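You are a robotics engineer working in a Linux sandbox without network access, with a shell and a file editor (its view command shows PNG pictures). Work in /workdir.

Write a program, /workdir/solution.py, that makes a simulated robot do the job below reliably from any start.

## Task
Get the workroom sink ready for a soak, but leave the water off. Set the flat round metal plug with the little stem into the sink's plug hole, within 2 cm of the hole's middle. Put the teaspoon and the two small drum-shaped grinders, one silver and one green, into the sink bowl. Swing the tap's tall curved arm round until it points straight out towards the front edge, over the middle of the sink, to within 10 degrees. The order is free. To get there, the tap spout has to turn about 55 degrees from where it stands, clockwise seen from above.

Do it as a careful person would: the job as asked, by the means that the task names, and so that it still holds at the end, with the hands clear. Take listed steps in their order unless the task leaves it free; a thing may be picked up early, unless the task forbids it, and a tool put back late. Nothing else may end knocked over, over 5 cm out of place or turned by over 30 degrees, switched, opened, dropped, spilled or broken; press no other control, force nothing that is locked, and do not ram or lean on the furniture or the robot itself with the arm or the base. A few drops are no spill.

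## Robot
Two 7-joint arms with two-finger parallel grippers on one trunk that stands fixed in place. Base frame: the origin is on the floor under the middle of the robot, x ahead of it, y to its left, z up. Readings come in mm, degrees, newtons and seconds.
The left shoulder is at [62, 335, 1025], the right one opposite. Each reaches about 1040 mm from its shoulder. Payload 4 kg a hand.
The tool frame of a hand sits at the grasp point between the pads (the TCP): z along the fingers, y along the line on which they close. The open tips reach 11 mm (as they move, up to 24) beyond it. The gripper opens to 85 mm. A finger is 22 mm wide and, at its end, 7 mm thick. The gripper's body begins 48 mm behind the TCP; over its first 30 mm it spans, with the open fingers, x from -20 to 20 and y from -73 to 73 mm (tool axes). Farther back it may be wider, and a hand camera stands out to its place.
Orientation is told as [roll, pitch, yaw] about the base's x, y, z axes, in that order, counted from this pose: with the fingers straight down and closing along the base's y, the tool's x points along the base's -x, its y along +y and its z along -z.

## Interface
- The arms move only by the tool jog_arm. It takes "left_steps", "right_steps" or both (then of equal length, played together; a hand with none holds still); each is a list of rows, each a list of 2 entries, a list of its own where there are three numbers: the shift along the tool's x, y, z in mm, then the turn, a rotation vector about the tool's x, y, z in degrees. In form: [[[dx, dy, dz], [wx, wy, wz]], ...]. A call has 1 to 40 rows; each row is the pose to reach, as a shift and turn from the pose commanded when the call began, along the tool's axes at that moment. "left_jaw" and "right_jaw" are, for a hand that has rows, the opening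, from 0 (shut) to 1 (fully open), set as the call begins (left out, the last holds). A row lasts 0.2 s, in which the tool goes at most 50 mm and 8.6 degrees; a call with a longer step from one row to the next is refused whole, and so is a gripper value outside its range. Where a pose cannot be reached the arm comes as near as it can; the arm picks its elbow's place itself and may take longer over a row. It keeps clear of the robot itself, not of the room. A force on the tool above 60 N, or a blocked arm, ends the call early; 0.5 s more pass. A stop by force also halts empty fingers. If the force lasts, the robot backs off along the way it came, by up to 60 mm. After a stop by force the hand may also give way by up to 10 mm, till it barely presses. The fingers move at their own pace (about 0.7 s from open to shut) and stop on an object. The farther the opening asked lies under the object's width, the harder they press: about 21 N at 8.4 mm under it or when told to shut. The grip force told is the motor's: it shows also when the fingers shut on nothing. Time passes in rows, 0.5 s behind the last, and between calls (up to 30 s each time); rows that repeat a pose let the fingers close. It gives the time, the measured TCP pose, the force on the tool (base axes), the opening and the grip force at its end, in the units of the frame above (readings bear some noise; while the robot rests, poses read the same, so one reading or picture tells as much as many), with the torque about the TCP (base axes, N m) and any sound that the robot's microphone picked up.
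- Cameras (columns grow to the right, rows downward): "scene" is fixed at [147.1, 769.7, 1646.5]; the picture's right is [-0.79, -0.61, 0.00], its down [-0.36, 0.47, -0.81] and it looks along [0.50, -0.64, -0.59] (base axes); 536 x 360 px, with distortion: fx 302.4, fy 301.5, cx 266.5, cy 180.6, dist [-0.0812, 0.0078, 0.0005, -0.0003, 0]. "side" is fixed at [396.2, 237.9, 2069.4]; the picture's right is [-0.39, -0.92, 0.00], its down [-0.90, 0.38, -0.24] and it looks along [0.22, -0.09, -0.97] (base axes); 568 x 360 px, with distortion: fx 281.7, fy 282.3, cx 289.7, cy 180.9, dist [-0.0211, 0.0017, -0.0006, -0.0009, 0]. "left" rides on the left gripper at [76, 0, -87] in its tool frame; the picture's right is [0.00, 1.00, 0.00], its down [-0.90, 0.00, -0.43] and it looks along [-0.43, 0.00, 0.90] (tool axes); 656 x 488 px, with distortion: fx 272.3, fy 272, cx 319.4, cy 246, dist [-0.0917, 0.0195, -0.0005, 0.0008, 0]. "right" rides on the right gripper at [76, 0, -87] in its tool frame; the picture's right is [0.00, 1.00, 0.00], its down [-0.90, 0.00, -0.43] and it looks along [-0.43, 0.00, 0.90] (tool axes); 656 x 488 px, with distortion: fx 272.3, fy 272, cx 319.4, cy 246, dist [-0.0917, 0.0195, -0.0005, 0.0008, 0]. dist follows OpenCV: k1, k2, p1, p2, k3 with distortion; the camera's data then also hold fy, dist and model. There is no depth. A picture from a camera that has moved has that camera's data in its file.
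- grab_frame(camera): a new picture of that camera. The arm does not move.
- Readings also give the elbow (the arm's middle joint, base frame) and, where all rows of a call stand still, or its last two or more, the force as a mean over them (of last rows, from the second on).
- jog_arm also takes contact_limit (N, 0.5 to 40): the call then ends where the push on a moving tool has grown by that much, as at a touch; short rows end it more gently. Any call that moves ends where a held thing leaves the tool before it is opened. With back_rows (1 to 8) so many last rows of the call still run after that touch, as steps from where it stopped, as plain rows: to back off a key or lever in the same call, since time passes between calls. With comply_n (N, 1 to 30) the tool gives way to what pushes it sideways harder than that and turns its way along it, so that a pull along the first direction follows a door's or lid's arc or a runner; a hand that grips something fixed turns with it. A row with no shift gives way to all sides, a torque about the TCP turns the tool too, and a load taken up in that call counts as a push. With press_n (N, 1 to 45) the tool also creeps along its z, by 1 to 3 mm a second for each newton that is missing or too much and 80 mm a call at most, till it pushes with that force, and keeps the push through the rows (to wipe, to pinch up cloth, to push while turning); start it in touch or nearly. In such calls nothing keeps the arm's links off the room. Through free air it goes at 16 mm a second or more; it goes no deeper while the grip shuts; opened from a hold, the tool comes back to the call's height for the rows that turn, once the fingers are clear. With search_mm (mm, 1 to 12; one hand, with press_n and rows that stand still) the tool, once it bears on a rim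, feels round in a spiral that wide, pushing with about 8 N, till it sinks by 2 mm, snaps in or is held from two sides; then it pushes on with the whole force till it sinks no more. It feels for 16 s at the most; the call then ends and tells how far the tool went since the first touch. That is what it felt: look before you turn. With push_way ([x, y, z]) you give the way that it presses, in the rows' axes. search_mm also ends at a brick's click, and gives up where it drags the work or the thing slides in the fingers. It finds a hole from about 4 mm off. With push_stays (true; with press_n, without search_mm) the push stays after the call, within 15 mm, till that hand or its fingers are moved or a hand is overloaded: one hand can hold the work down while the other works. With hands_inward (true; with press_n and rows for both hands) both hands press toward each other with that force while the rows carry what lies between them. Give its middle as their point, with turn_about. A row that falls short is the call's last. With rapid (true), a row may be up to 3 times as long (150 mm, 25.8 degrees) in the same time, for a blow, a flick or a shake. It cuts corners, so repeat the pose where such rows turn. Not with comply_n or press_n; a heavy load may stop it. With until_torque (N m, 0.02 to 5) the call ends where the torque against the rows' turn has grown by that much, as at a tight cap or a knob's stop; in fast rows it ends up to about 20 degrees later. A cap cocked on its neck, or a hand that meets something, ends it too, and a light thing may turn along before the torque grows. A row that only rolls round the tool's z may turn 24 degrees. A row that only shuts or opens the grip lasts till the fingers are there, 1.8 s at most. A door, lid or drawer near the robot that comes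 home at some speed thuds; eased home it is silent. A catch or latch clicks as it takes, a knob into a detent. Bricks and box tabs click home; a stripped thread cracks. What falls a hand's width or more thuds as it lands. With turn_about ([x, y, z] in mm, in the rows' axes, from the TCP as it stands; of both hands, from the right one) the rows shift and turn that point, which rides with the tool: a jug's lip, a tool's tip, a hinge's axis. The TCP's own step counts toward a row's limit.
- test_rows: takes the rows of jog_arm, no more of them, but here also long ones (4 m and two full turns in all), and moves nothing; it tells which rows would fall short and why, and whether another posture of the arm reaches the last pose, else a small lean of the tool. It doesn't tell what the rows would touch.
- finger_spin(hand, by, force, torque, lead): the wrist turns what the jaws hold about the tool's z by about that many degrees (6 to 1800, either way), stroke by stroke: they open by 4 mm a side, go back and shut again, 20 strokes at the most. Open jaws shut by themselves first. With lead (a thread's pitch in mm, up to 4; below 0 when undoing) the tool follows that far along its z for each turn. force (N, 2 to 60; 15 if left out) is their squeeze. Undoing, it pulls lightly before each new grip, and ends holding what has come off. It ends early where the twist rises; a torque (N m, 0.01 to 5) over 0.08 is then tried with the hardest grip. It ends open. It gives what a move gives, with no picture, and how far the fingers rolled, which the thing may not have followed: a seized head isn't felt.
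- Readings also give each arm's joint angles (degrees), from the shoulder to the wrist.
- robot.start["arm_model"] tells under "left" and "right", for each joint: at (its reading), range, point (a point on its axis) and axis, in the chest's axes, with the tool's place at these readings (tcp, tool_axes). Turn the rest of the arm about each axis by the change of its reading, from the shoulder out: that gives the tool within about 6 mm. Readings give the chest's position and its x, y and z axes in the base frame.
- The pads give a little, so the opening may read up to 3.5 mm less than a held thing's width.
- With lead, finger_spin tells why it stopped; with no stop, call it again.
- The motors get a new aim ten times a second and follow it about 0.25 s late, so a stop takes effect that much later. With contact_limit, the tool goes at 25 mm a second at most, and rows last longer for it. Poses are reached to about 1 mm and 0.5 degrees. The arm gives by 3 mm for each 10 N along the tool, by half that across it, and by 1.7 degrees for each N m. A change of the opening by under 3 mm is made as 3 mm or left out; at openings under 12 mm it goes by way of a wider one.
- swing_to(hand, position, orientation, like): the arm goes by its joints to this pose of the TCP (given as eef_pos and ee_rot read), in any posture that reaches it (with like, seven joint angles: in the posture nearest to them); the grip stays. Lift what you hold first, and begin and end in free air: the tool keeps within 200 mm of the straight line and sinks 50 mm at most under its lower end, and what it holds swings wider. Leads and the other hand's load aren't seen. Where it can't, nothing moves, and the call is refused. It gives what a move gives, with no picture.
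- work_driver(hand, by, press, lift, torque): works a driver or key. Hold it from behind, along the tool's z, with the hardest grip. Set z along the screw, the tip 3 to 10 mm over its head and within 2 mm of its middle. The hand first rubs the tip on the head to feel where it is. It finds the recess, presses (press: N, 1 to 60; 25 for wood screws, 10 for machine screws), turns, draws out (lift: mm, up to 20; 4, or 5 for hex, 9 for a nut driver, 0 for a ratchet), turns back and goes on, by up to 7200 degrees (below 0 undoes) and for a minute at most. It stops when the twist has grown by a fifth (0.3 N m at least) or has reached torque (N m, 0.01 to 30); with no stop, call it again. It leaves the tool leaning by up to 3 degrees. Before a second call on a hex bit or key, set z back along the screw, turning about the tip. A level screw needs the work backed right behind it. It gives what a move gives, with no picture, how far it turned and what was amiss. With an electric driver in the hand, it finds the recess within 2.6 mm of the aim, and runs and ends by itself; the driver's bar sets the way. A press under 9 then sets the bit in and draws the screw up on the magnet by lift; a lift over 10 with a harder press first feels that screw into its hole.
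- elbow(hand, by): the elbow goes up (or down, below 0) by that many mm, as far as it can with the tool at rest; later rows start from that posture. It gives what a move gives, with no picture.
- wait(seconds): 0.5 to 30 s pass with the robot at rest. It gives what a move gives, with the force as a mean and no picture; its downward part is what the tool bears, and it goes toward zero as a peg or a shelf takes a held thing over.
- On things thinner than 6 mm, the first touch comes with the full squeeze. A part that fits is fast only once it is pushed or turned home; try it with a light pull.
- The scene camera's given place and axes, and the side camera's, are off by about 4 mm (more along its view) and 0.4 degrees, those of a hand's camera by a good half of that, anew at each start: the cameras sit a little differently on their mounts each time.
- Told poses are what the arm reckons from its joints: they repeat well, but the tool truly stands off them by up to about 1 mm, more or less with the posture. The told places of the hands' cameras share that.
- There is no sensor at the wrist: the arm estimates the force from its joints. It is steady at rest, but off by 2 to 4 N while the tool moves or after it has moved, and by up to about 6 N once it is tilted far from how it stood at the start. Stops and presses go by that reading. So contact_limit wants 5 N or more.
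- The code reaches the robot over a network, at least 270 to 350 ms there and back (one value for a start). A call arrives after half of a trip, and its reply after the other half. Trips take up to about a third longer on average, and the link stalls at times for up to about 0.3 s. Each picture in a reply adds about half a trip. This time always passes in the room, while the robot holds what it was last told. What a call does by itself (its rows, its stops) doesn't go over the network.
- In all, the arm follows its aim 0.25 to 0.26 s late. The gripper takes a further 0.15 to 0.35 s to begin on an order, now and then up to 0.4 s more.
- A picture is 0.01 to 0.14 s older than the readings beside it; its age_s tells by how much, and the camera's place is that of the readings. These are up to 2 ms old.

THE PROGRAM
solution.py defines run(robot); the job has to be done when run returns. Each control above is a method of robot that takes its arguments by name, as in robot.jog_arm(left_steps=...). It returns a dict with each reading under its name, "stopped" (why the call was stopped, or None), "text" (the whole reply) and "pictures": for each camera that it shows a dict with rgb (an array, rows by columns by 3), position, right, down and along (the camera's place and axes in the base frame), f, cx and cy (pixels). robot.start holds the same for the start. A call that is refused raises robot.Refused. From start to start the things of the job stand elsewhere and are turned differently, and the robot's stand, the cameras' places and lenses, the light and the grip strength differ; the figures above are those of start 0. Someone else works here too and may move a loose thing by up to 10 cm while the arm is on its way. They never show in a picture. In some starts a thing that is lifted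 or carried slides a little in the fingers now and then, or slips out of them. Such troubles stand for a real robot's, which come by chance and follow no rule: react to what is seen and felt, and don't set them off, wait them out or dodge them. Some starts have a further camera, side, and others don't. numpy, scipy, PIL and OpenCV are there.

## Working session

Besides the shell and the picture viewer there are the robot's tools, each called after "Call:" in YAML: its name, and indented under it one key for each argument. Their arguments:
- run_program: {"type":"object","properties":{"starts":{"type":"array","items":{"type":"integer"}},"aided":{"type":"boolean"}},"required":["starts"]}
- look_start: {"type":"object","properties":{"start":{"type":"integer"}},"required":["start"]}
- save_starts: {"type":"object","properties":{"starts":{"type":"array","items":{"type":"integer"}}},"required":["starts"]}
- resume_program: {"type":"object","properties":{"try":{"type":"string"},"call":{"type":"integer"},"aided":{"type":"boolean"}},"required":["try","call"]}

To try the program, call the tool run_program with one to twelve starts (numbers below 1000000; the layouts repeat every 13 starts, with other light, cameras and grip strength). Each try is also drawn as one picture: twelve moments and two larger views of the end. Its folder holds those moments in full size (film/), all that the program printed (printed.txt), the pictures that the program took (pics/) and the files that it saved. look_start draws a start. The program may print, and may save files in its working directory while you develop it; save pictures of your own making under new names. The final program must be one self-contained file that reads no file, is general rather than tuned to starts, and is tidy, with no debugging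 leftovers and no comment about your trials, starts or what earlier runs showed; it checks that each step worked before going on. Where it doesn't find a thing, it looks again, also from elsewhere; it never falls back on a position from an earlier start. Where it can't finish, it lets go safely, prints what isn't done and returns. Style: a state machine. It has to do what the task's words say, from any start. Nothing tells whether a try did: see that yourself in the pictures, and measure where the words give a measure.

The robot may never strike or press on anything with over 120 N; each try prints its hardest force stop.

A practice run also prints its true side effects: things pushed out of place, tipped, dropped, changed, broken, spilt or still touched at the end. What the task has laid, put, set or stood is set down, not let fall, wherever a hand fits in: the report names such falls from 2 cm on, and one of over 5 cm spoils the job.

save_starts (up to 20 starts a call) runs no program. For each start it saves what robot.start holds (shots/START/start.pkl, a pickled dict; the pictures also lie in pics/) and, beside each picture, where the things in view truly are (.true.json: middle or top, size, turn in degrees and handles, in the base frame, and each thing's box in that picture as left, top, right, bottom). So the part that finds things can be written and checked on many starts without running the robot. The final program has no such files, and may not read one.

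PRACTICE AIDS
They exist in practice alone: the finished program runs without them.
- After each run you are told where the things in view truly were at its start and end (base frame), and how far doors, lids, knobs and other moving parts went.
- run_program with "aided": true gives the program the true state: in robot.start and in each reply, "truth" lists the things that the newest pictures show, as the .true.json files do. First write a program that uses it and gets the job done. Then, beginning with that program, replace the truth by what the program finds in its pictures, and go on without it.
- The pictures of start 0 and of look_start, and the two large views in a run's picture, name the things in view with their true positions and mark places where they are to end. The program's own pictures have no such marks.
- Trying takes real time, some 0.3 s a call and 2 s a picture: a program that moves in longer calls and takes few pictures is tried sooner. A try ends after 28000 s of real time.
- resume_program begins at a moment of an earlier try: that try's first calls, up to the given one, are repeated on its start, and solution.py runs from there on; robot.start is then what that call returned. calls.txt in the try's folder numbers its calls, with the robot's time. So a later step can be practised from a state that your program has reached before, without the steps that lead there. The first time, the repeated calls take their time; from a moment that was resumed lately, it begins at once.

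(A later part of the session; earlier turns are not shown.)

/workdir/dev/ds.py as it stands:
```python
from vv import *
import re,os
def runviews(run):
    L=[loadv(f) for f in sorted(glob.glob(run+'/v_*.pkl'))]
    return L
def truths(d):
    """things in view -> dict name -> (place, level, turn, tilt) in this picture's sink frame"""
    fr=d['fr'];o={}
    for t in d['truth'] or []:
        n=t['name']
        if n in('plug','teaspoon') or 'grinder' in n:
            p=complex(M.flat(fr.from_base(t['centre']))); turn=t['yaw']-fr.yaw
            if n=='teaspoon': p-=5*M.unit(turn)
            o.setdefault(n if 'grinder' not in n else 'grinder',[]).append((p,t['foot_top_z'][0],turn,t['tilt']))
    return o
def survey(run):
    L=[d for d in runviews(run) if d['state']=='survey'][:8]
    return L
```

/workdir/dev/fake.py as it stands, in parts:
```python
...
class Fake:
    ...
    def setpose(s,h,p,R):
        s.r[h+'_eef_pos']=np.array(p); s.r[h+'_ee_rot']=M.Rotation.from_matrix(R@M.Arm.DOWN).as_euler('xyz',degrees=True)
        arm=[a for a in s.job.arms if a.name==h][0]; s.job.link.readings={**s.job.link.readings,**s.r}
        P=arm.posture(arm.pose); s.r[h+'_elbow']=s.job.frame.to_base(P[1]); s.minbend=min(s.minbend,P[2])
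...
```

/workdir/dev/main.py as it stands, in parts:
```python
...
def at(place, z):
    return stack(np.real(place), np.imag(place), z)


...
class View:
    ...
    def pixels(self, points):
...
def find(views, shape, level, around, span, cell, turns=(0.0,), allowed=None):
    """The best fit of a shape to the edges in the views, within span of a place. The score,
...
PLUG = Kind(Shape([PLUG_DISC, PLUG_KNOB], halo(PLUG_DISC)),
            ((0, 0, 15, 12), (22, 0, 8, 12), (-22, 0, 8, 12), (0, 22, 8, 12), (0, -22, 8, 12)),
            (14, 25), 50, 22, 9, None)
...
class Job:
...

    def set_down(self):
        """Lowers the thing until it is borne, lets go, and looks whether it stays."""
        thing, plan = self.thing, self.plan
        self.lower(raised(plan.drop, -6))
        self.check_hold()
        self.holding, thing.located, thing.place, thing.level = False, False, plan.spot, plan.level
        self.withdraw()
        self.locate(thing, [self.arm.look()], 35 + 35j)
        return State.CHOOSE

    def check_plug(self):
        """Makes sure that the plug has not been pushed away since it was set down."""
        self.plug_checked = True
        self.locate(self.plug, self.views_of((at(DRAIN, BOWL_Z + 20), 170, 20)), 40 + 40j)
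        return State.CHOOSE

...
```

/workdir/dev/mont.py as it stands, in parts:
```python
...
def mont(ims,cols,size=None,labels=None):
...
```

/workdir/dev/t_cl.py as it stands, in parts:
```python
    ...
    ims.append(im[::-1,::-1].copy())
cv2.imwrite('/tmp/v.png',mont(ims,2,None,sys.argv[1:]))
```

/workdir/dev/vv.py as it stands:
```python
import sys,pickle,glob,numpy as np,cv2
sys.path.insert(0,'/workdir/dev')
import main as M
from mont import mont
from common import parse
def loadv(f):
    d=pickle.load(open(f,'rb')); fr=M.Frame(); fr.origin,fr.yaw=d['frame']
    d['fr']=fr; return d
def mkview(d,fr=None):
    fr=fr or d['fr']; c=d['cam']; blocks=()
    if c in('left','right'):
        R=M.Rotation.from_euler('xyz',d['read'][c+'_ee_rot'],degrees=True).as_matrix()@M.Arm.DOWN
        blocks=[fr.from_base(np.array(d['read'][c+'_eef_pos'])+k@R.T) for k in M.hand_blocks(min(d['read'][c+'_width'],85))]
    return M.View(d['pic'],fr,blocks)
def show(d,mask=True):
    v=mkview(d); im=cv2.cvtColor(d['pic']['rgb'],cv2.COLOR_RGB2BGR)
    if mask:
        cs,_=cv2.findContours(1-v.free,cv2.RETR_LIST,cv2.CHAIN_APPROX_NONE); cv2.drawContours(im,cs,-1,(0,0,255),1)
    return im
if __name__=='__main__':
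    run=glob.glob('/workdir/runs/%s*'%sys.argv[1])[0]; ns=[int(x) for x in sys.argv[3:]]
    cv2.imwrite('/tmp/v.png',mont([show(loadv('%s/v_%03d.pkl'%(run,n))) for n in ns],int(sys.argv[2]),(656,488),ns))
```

```bash
cd /workdir; for s in 2 11 12 13; do echo == $s; grep -B1 "find \['PLUG'\] n . z 740" runs/008_start$s/printed.txt | grep -v '^--' | cut -c1-120 | head -6; done; cd dev; cat > t_pl.py <<'E'
from ds import *
ims=[];lab=[]
for run in sorted(glob.glob('/workdir/runs/00[678]*')):
    n=0
    for d in runviews(run):
        if (d['state']=='set_down' and d['thing']=='plug' or d['state']=='check_plug') and d['read'][d['cam']+'_eef_pos'][2]<930 and n<2:
            n+=1; v=mkview(d); c=v.pixels(M.at(M.DRAIN,745.)[None])[0].astype(int)
            im=cv2.cvtColor(d['pic']['rgb'],cv2.COLOR_RGB2BGR); h=80 if d['state']=='set_down' else 55
            m=M.find([v],M.PLUG.shape,740,M.DRAIN,20+20j,1.5)
            ims.append(im[max(c[1]-h,0):c[1]+h,max(c[0]-h,0):c[0]+h]); lab.append('%s %d %.2f'%(run[-9:].replace('start',''),d['call'],m.score))
cv2.imwrite('/tmp/v.png',mont(ims,6,(300,300),lab))
E
python3 t_pl.py
```

```text
== 2
   #38 grab left
      find ['PLUG'] n 1 z 740.0 score 0.37 at (29.5-0.5j) off (-0.5-0.5j) turn 0.0
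   #82 grab left
      find ['PLUG'] n 1 z 740.0 score 0.29 at (30.1+0.4j) off (0.6+0.9j) turn 0.0
      find ['PLUG'] n 2 z 910.0 score 0.00 at (215.5+7.5j) off (186+8j) turn 0.0
      find ['PLUG'] n 2 z 740.0 score 0.24 at (30.5+3.5j) off (1+4j) turn 0.0
== 11
      find ['PLUG'] n 2 z 910.0 score 0.50 at (132.7+371.4j) off (30+29.6j) turn 0.0
      find ['PLUG'] n 2 z 740.0 score -0.00 at (-152.3+86.8j) off (-255-255j) turn 0.0
   #53 grab left
      find ['PLUG'] n 1 z 740.0 score 0.36 at (32.5-0.5j) off (2.5-0.5j) turn 0.0
   #99 grab right
      find ['PLUG'] n 1 z 740.0 score 0.27 at (29.6+3.9j) off (-2.9+4.4j) turn 0.0
== 12
      find ['PLUG'] n 2 z 910.0 score 0.01 at (-178+184j) off (-178+184j) turn 0.0
      find ['PLUG'] n 2 z 740.0 score 0.22 at (20+9.4j) off (20+9.4j) turn 0.0
      find ['PLUG'] n 2 z 910.0 score 0.04 at (248+183.5j) off (168+183.5j) turn 0.0
      find ['PLUG'] n 2 z 740.0 score 0.14 at (32-10j) off (-48-10j) turn 0.0
      find ['PLUG'] n 2 z 910.0 score 0.00 at (-290-164j) off (-140-164j) turn 0.0
      find ['PLUG'] n 2 z 740.0 score 0.33 at (14.4-10j) off (164.4-10j) turn 0.0
== 13
      find ['PLUG'] n 2 z 910.0 score 0.67 at (-202+369.9j) off (6-6j) turn 0.0
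      find ['PLUG'] n 2 z 740.0 score -0.00 at (-463+120.9j) off (-255-255j) turn 0.0
   #53 grab left
      find ['PLUG'] n 1 z 740.0 score 0.24 at (29.8+0.5j) off (-0.2+0.5j) turn 0.0
      find ['PLUG'] n 2 z 910.0 score 0.00 at (202-68j) off (172-68j) turn 0.0
      find ['PLUG'] n 2 z 740.0 score 0.17 at (35.4+2.9j) off (5.4+2.9j) turn 0.0
```

View /tmp/v.png

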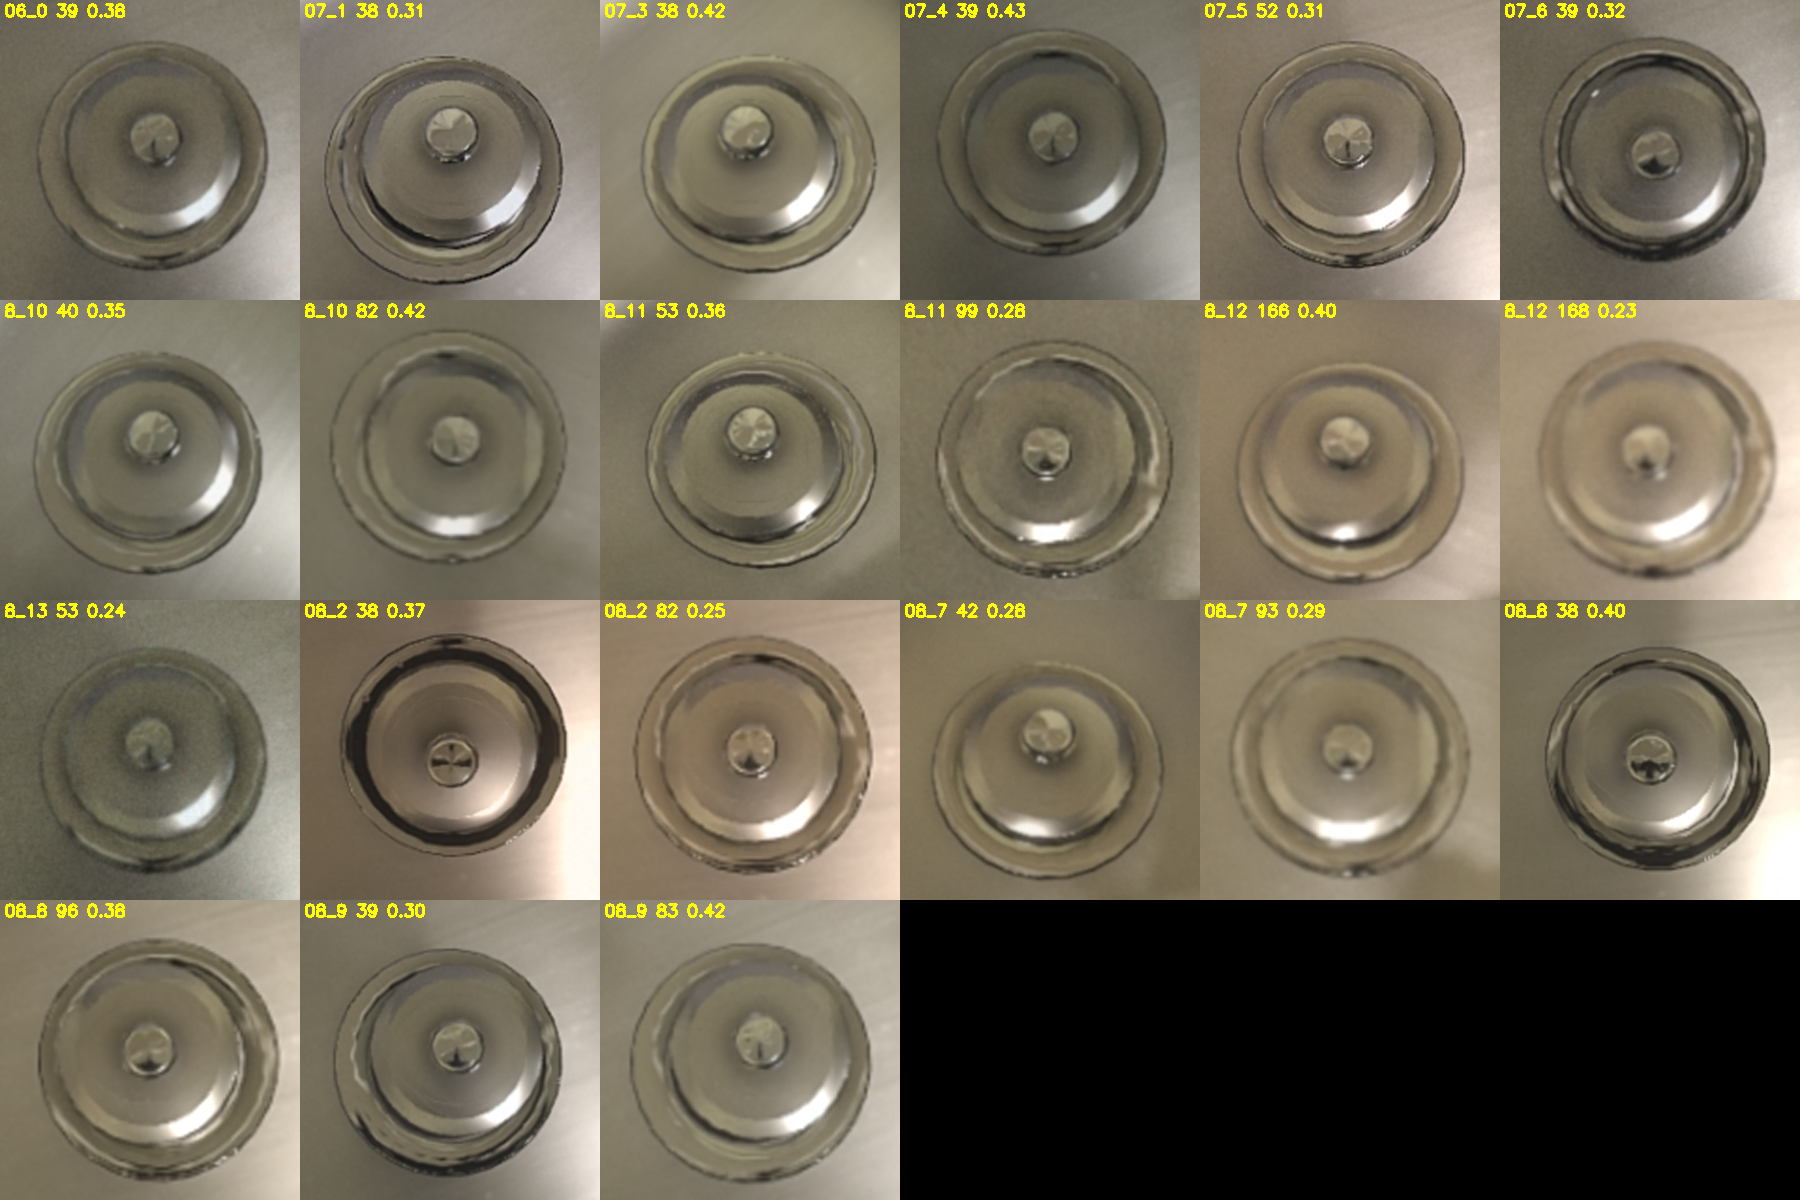

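```bash
cd /workdir && ls dev runs && wc -l dev/main.py && sed -n 1,420p dev/main.py
```

```text
dev:
avg.py
avg2.py
build.sh
common.py
ds.py
f2.py
fake.py
hooks.py
kin.py
lg.sh
main.py
main_v1.py
mont.py
p_sink.py
summ.py
t1.py
t2.py
t3.py
t_cl.py
t_g.py
t_pl.py
t_plan.py
t_sep.py
t_sep2.py
tab.py
vv.py
x1.py
x2.py
xlib.py

runs:
002_start2
003_start0
004_start0
005_start0
006_start0
007_start1
007_start2
007_start3
007_start4
007_start5
007_start6
008_start10
008_start11
008_start12
008_start13
008_start2
008_start7
008_start8
008_start9
1074 dev/main.py
"""Gets the sink ready for a soak: plug in the drain, grinders and teaspoon in
the bowl, spout over the middle, water left off.

All planning is done in the sink's frame, which is measured first: u points to
the wall, v to the left, z up, and the origin lies under the middle of the bowl.
Places on a level are complex numbers u + iv. A pose of a hand is the array
[u, v, z, heading, lean]: the fingers close along a level line and lean from the
vertical towards the heading, with the camera on top. Units are mm and degrees.
"""
from collections import namedtuple
from dataclasses import dataclass
from enum import Enum, auto
from functools import partial

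import cv2
import numpy as np
from scipy import ndimage
from scipy.spatial.transform import Rotation

# Dimensions of the built-in furniture.
COUNTER_Z, RIM_Z, BOWL_Z = 910.0, 914.0, 740.0
FRONT_U, WALL_U, COUNTER_HALF_LENGTH = -318.0, 305.0, 1050.0
CUPBOARD_U, CUPBOARD_Z = -25.0, 1440.0
PLATE = (31.5, 251.5, 267.0, 18.0)       # middle u, half depth, half width, corner radius
BOWL_MOUTH = (0.0, 184.0, 228.0, 45.0)
BOWL_FLOOR = (0.0, 171.0, 216.0, 40.0)
DRAIN = 30.0 + 0j
TAP, TAP_LEVER = 235.0 + 0j, 235.0 - 60j
SPOUT_REACH, SPOUT_RADIUS, SPOUT_ARCH_Z, SPOUT_END_Z = 190.0, 11.0, 1165.0, 1105.0
SPOUT_TOLD_ANGLE = 55.0

PLUG_TOLERANCE, SPOUT_TOLERANCE = 12.0, 4.0
FULL_OPENING = 85.0
MAX_TRIES, MAX_SETBACKS = 8, 25
SEEN_SINK, SEEN_THING, SEEN_SPOUT = 0.42, 0.3, 0.27


class Setback(Exception):
    """A step did not work out."""


# ------------------------------------------------------------------ geometry

def unit(degrees):
    return np.exp(1j * np.radians(degrees))


def wrap(degrees, period=360.0):
    return (degrees + period / 2) % period - period / 2


def stack(*columns):
    return np.stack(np.broadcast_arrays(*columns), -1).astype(float)


def at(place, z):
    return stack(np.real(place), np.imag(place), z)


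def flat(points):
    return points[..., 0] + 1j * points[..., 1]


def norm(vectors):
    return np.linalg.norm(vectors, axis=-1)


def grid(low, high, cell):
    us, vs = np.arange(low.real, high.real + cell / 2, cell), np.arange(low.imag, high.imag + cell / 2, cell)
    return us[:, None] + 1j * vs


def inside(box, place):
    """Distance from the outline of a rounded rectangle, above 0 within it."""
    middle, half_u, half_v, radius = box
    du, dv = abs(np.real(place) - middle) - half_u + radius, abs(np.imag(place)) - half_v + radius
    return radius - np.hypot(np.maximum(du, 0), np.maximum(dv, 0)) - np.minimum(np.maximum(du, dv), 0)


def attitude(poses):
    """The tool's axes, as columns."""
    ahead, lean = unit(poses[..., 3]), unit(poses[..., 4])
    return np.stack([at(ahead * lean.real, lean.imag), at(-1j * ahead, 0), at(ahead * lean.imag, -lean.real)], -1)


def shifted(poses, by):
    return np.concatenate([poses[..., :3] + by, poses[..., 3:]], -1)


def raised(poses, height):
    return shifted(poses, [0, 0, height])


def backed(poses, distance):
    return shifted(poses, -attitude(poses)[..., 2] * np.asarray(distance)[..., None])


def spout_end(angle):
    return TAP - SPOUT_REACH * unit(angle)


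class Frame:
    """Where the sink's frame lies in the robot's base frame."""

    def __init__(self):
        self.origin, self.yaw = 0j, 0.0

    def move(self, place, turn):
        self.origin += place * unit(self.yaw)
        self.yaw += turn

    def to_base(self, points):
        return at(self.origin + flat(points) * unit(self.yaw), points[..., 2])

    def from_base(self, points):
        points = np.asarray(points, float)
        return at((flat(points) - self.origin) * unit(-self.yaw), points[..., 2])

    def pose_to_base(self, poses):
        return self.to_base(poses), attitude(poses + [0, 0, 0, self.yaw, 0])


# -------------------------------------------------------------------- vision

Outline = namedtuple("Outline", "height points normals")
Shape = namedtuple("Shape", "outlines halo", defaults=[None])
Match = namedtuple("Match", "score place turn")


def oval(height, half_length, half_width=None, middle=0.0):
    half_width = half_width or half_length
    spokes = unit(np.arange(0, 360, 3))
    normals = spokes.real * half_width + 1j * spokes.imag * half_length
    points = middle + spokes.real * half_length + 1j * spokes.imag * half_width
    return Outline(height, points, normals / abs(normals))


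def rails(height, start, end, half_width):
    along = np.arange(start, end, 1.0)
    return Outline(height, np.r_[along + 1j * half_width, along - 1j * half_width], np.repeat([1j, -1j], len(along)))


def rounded_box(height, box):
    middle, half_u, half_v, radius = box
    sides, ends = rails(height, radius - half_u, half_u - radius, half_v), rails(height, radius - half_v, half_v - radius, half_u)
    spokes = unit(np.arange(0.5, 360, 60 / radius))
    corners = np.sign(spokes.real) * (half_u - radius) + 1j * np.sign(spokes.imag) * (half_v - radius) + radius * spokes
    return Outline(height, middle + np.r_[sides.points, 1j * ends.points, corners],
                   np.r_[sides.normals, 1j * ends.normals, spokes])


def joined(*outlines):
    return Outline(outlines[0].height, np.concatenate([o.points for o in outlines]),
                   np.concatenate([o.normals for o in outlines]))


def halo(outline):
    """Points in a band round the outline, where a thing that lies by itself shows few edges."""
    band = (outline.points + outline.normals * np.arange(8, 21, 2)[:, None]).ravel()
    return band[abs(band[:, None] - outline.points).min(1) > 7.5]


SINK_SHAPE = Shape([joined(rounded_box(2, PLATE), rounded_box(2, BOWL_MOUTH))])
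DRAIN_SHAPE = Shape([joined(oval(0, 45), oval(0, 30.5), oval(0, 20.3))])


def edge_field(image, weak):
    """Edges as complex numbers of twice their normal's angle (from the row axis);
    the size nears 1 for gradients well over `weak`."""
    gradient = (cv2.Sobel(image, -1, 0, 1) + 1j * cv2.Sobel(image, -1, 1, 0)) / 8
    field = (gradient ** 2).mean(-1)
    return field / (abs(field) + weak ** 2)


class View:
    """A calibrated picture that is read at points of the sink's frame."""

    def __init__(self, picture, frame, covered=()):
        self.camera, self.frame = picture, frame
        self.tone = cv2.GaussianBlur(np.log(picture["rgb"].astype(np.float32) + 12), (0, 0), 0.8)
        self.free = np.ones(self.tone.shape[:2], np.uint8)
        for corners in covered:
            cv2.fillConvexPoly(self.free, cv2.convexHull(self.pixels(corners).astype(np.int32)), 0)

    @property
    def eye(self):
        return self.frame.from_base(self.camera["position"])

    def pixels(self, points):
        camera = self.camera
        rays = self.frame.to_base(points) - camera["position"]
        depth = np.maximum(rays @ camera["along"], 1e-3)
        x, y = np.clip(rays @ camera["right"] / depth, -4, 4), np.clip(rays @ camera["down"] / depth, -4, 4)
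        k1, k2, p1, p2, k3 = camera.get("dist", [0] * 5)
        r2 = np.minimum(x * x + y * y, 2.5)
        gain = 1 + r2 * (k1 + r2 * (k2 + r2 * k3))
        column = camera["f"] * (x * gain + 2 * p1 * x * y + p2 * (r2 + 2 * x * x)) + camera["cx"]
        row = camera.get("fy", camera["f"]) * (y * gain + 2 * p2 * x * y + p1 * (r2 + 2 * y * y)) + camera["cy"]
        return np.stack([column, row], -1).astype(np.float32)

    def sample(self, points):
        """The log colours at a 2-D array of points, and which of them are in sight."""
        pixels = self.pixels(points)
        return (cv2.remap(self.tone, pixels, None, cv2.INTER_LINEAR, borderMode=cv2.BORDER_REPLICATE),
                cv2.remap(self.free, pixels, None, cv2.INTER_NEAREST) > 0)

    def edges(self, places, z):
        tone, seen = self.sample(at(places, z))
        return edge_field(tone, 0.02) * seen, seen.astype(np.float32)


def mean_at(image, offsets, weights):
    """For each cell of the image, the mean real part of weights times image at the offsets from it."""
    reach = int(abs(offsets).max()) + 1
    kernel = np.zeros((2 * reach + 1, 2 * reach + 1), complex)
    np.add.at(kernel, (np.rint(offsets.real).astype(int) + reach, np.rint(offsets.imag).astype(int) + reach), weights)
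    return sum(cv2.filter2D(np.float32(part), -1, np.float32(factor / len(offsets)), borderType=cv2.BORDER_CONSTANT)
               for part, factor in ((image.real, kernel.real), (image.imag, -kernel.imag)) if factor.any())


def find(views, shape, level, around, span, cell, turns=(0.0,), allowed=None):
    """The best fit of a shape to the edges in the views, within span of a place. The score,
    up to 1, is that of the outline that fits worst, less a share of the edges in the halo."""
    size = max(abs(outline.points).max() for outline in shape.outlines) + 20 + 2 * cell
    places = grid(around - span - size * (1 + 1j), around + span + size * (1 + 1j), cell)
    fields = []
    for outline in shape.outlines:
        edges, seen = map(sum, zip(*(view.edges(places, level + outline.height) for view in views)))
        fields.append(edges / np.maximum(seen, min(len(views), 2)))
    scores = np.empty((len(turns),) + places.shape, np.float32)
    for score, turn in zip(scores, unit(np.asarray(turns))):
        score[:] = np.min([mean_at(field, outline.points * turn / cell, (outline.normals * turn).conj() ** 2)
                           for field, outline in zip(fields, shape.outlines)], axis=0)
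        if shape.halo is not None:
            score -= 0.6 * mean_at(abs(fields[0]), shape.halo * turn / cell, 1)
    offset = places - around
    scores *= (abs(offset.real) <= span.real) & (abs(offset.imag) <= span.imag)
    if allowed:
        scores *= allowed(places)
    peak = np.unravel_index(scores.argmax(), scores.shape)
    near = tuple(slice(max(index - 3, 0), index + 4) for index in peak)
    weights = np.maximum(scores[near] - 0.85 * scores[peak], 0) + 1e-9
    return Match(float(scores[peak]), np.average(places[near[1:]], weights=weights.sum(0)),
                 np.average(np.asarray(turns)[near[0]], weights=weights.sum((1, 2))))


def greenness(views, places, z):
    """By how much more green outweighs red at each place than at most of them, in log units."""
    total, count = np.zeros(places.shape), np.zeros(places.shape)
    for view in views:
        tone, seen = view.sample(at(places, z))
        if seen.any():
            excess = tone[..., 1] - tone[..., 0]
            total += (excess - np.median(excess[seen])) * seen
            count += seen
    return total / np.maximum(count, 1)


def find_spout(views):
    """The score and the angle at which the outer half of the spout's arch lies along edges."""
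    angles = np.arange(-90, 90.1, 0.5)
    bend = np.radians(np.arange(90, -1, -5))
    drop = np.arange(SPOUT_ARCH_Z - 5, SPOUT_END_Z, -5)
    out = np.r_[SPOUT_REACH / 2 * (1 + np.cos(bend)), np.full(len(drop), SPOUT_REACH)]
    line = at(TAP - out * unit(angles)[:, None], np.r_[SPOUT_ARCH_Z + SPOUT_REACH / 2 * np.sin(bend), drop])
    total, count = 0, 0
    for view in views:
        field = edge_field(view.tone, 0.02).astype(np.complex64)
        across = np.cross(np.gradient(line, axis=1), line - view.eye)
        across *= SPOUT_RADIUS / norm(across)[..., None]
        for share in (-0.9, -0.6, 0.6, 0.9):
            pixels = view.pixels(line + share * across)
            normals = flat(np.gradient(pixels, axis=1)).conj()
            edges = flat(cv2.remap(stack(field.real, field.imag), pixels, None, cv2.INTER_LINEAR))
            seen = cv2.remap(view.free, pixels, None, cv2.INTER_NEAREST)
            total = total + (seen * (edges * np.exp(-2j * np.angle(normals))).real).sum(1)
            count = count + seen.sum(1)
    scores = ndimage.gaussian_filter1d(total / np.maximum(count, 3 * len(out) * len(views)), 2)
    return float(scores.max()), float(angles[scores.argmax()])


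# -------------------------------------------------------------------- things

@dataclass(eq=False)
class Kind:
    shape: Shape       # its outlines over the level that it rests on
    spheres: tuple     # (distance along it, distance across it, height, radius) of its bulk
    widths: tuple      # range of the openings read while it is held
    opening: float     # of the fingers round it
    grip_height: float
    tip_height: float  # of the fingertips as they hold it
    max_skew: float    # between its length and the hand's heading; None if it is round


PLUG_DISC, PLUG_KNOB, GRINDER_TOP = oval(3, 34), oval(24, 10), oval(42, 26)
SPOON_HANDLE, SPOON_BOWL = rails(7, -60, 22, 3.7), oval(7, 23.5, 14, 51)

PLUG = Kind(Shape([PLUG_DISC, PLUG_KNOB], halo(PLUG_DISC)),
            ((0, 0, 15, 12), (22, 0, 8, 12), (-22, 0, 8, 12), (0, 22, 8, 12), (0, -22, 8, 12)),
            (14, 25), 50, 22, 9, None)
GRINDER = Kind(Shape([GRINDER_TOP], halo(GRINDER_TOP)), ((0, 0, 21, 30),), (44, 60), 85, 25, 6, None)
SPOON = Kind(Shape([SPOON_HANDLE, SPOON_BOWL], halo(joined(SPOON_HANDLE, SPOON_BOWL))),
             ((-60, 0, 8, 14), (-30, 0, 8, 10), (0, 0, 8, 10), (30, 0, 8, 10), (60, 0, 8, 14)),
             (1.5, 14), 46, 9, 1, 45)


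@dataclass(eq=False)
class Thing:
    name: str
    kind: Kind
    green: bool = False
    place: complex = 0j
    turn: float = 0.0
    level: float = COUNTER_Z
    located: bool = False
    tries: int = 0

    @property
    def done(self):
        in_bowl = self.located and self.level == BOWL_Z
        return in_bowl and (self.kind is not PLUG or abs(self.place - DRAIN) < PLUG_TOLERANCE)

    def spheres(self):
        along, across, height, radius = np.array(self.kind.spheres, float).T
        return at(self.place + (along + 1j * across) * unit(self.turn), self.level + height), radius


def tip_length(opening):
    """How far the fingertips reach beyond the TCP; they ride on swinging links."""
    return np.sqrt(57.5 ** 2 - (opening / 2 - 5.5) ** 2) - 33


def grip_poses(kind, place, level, heading, lean):
    """The poses at which the pads meet a thing's grip point in their middle."""
    sin, cos = np.sin(np.radians(lean)), np.cos(np.radians(lean))
    rise, slope = kind.grip_height - kind.tip_height, np.maximum(sin / cos, 1e-3)
    corner = (rise * slope - np.minimum(rise / slope, 22 / cos - rise * slope)) / 2
    tip = tip_length(np.mean(kind.widths))
    point = place + (corner + 11 * cos - tip * sin) * unit(heading)
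    return stack(point.real, point.imag, level + kind.tip_height + 11 * sin + tip * cos, heading, lean)


# ---------------------------------------------------------------------- room

class Room:
    """What the arms have to keep clear of."""

    CELL, TALLEST = 10.0, 250.0
    LOW, HIGH = complex(FRONT_U - 80, -COUNTER_HALF_LENGTH), complex(WALL_U, COUNTER_HALF_LENGTH)

    def __init__(self):
        self.spout = SPOUT_TOLD_ANGLE
        self.clutter = None

    def fixed_gap(self, points, with_spout=True):
        """Distance to the counter, the bowl, the walls, the cupboards and the tap."""
        place, u, z = flat(points), points[..., 0], points[..., 2]
        depth = np.clip((RIM_Z - z) / (RIM_Z - BOWL_Z), 0, 1)
        aside = np.maximum(inside(BOWL_MOUTH, place) - 12 * depth, FRONT_U - u)
        gaps = [corner_gap(aside, z - RIM_Z), z - BOWL_Z, WALL_U - u, COUNTER_HALF_LENGTH - points[..., 1],
                corner_gap(CUPBOARD_U - u, CUPBOARD_Z - z),
                corner_gap(abs(place - TAP) - 25, z - SPOUT_ARCH_Z), corner_gap(abs(place - TAP_LEVER) - 35, z - 1110)]
        if with_spout:
            local = (TAP - place) * unit(-self.spout)
            out = local.real - SPOUT_REACH / 2
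            in_plane = np.where(z > SPOUT_ARCH_Z, np.hypot(out, z - SPOUT_ARCH_Z) - SPOUT_REACH / 2,
                                np.hypot(local.real - SPOUT_REACH, np.maximum(SPOUT_END_Z - z, 0)))
            gaps.append(np.hypot(in_plane, local.imag) - SPOUT_RADIUS - 4)
        return np.minimum.reduce(gaps)

    def clutter_gap(self, points):
        if self.clutter is None:
            return np.full(points.shape[:-1], np.inf)
        cells = (points - at(self.LOW, COUNTER_Z)) / self.CELL
        return ndimage.map_coordinates(self.clutter, np.moveaxis(cells, -1, 0), order=1, mode="nearest")

    def map_clutter(self, views, things):
        """Carves whatever else stands on the counter out of the views: a column
        is taken to be filled as far up as no view sees bare counter behind it."""
        places, fine = grid(self.LOW, self.HIGH, self.CELL), grid(self.LOW, self.HIGH, 2.5)
        heights = np.arange(0, self.TALLEST + 80, self.CELL)
        bare_seen = np.zeros(places.shape + heights.shape, bool)
        busy_seen = np.zeros(places.shape + heights.shape, np.int8)
        for view in views:
            verdict, eye = self.judge_counter(view, fine, things), view.eye
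            scale = (eye[2] - COUNTER_Z) / np.maximum(eye[2] - COUNTER_Z - heights, 1)
            behind = (flat(eye) + (places[..., None] - flat(eye)) * scale - self.LOW) / 2.5
            verdicts = ndimage.map_coordinates(verdict, [behind.real, behind.imag], order=0)
            bare_seen |= verdicts < 0
            busy_seen += verdicts > 0
        filled = np.logical_and.accumulate(~bare_seen[..., 3:], axis=2) & (busy_seen[..., 3:4] >= 2)
        blobs, _ = ndimage.label(filled[..., 0])
        large = (blobs > 0) & (np.bincount(blobs.ravel())[blobs] > 5)
        tops = np.where(large, np.minimum(heights[2] + self.CELL * filled.sum(2), self.TALLEST), -1)
        self.tops = tops
        solid = heights <= tops[..., None]
        self.clutter = (ndimage.distance_transform_edt(~solid) - 0.5) * self.CELL if solid.any() else None

    @staticmethod
    def judge_counter(view, places, things):
        """-1 where the view shows bare counter or a known thing, 1 where something else, else 0."""
        tone, seen = view.sample(at(places, COUNTER_Z))
        known = (inside(PLATE, places) > -14) | (places.real < FRONT_U + 12)
        eye = view.eye
        for thing in things:
            for point, radius in zip(*thing.spheres()):
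                for height in (0, 2 * (point[2] - thing.level)):
                    scale = (eye[2] - COUNTER_Z) / (eye[2] - COUNTER_Z - height)
                    known |= abs(places - flat(eye) - (flat(point) - flat(eye)) * scale) < radius * scale + 14
        seen &= places.real < WALL_U - 12
        if not (seen & ~known).any():
            return np.zeros(places.shape, np.int8)
        tone = tone - np.median(tone[seen & ~known], axis=0)
        rough = abs(edge_field(tone, 0.03)) > 0.5
        odd = (np.ptp(cv2.blur(tone, (5, 5)), axis=2) > 0.3) | (tone.mean(2) < -0.8)
        disc = cv2.getStructuringElement(cv2.MORPH_ELLIPSE, (17, 17))
        busy = ndimage.binary_fill_holes(cv2.morphologyEx(np.uint8((rough | odd) & seen & ~known), cv2.MORPH_CLOSE, disc))
        return np.where(busy, 1, -1).astype(np.int8) * seen
```

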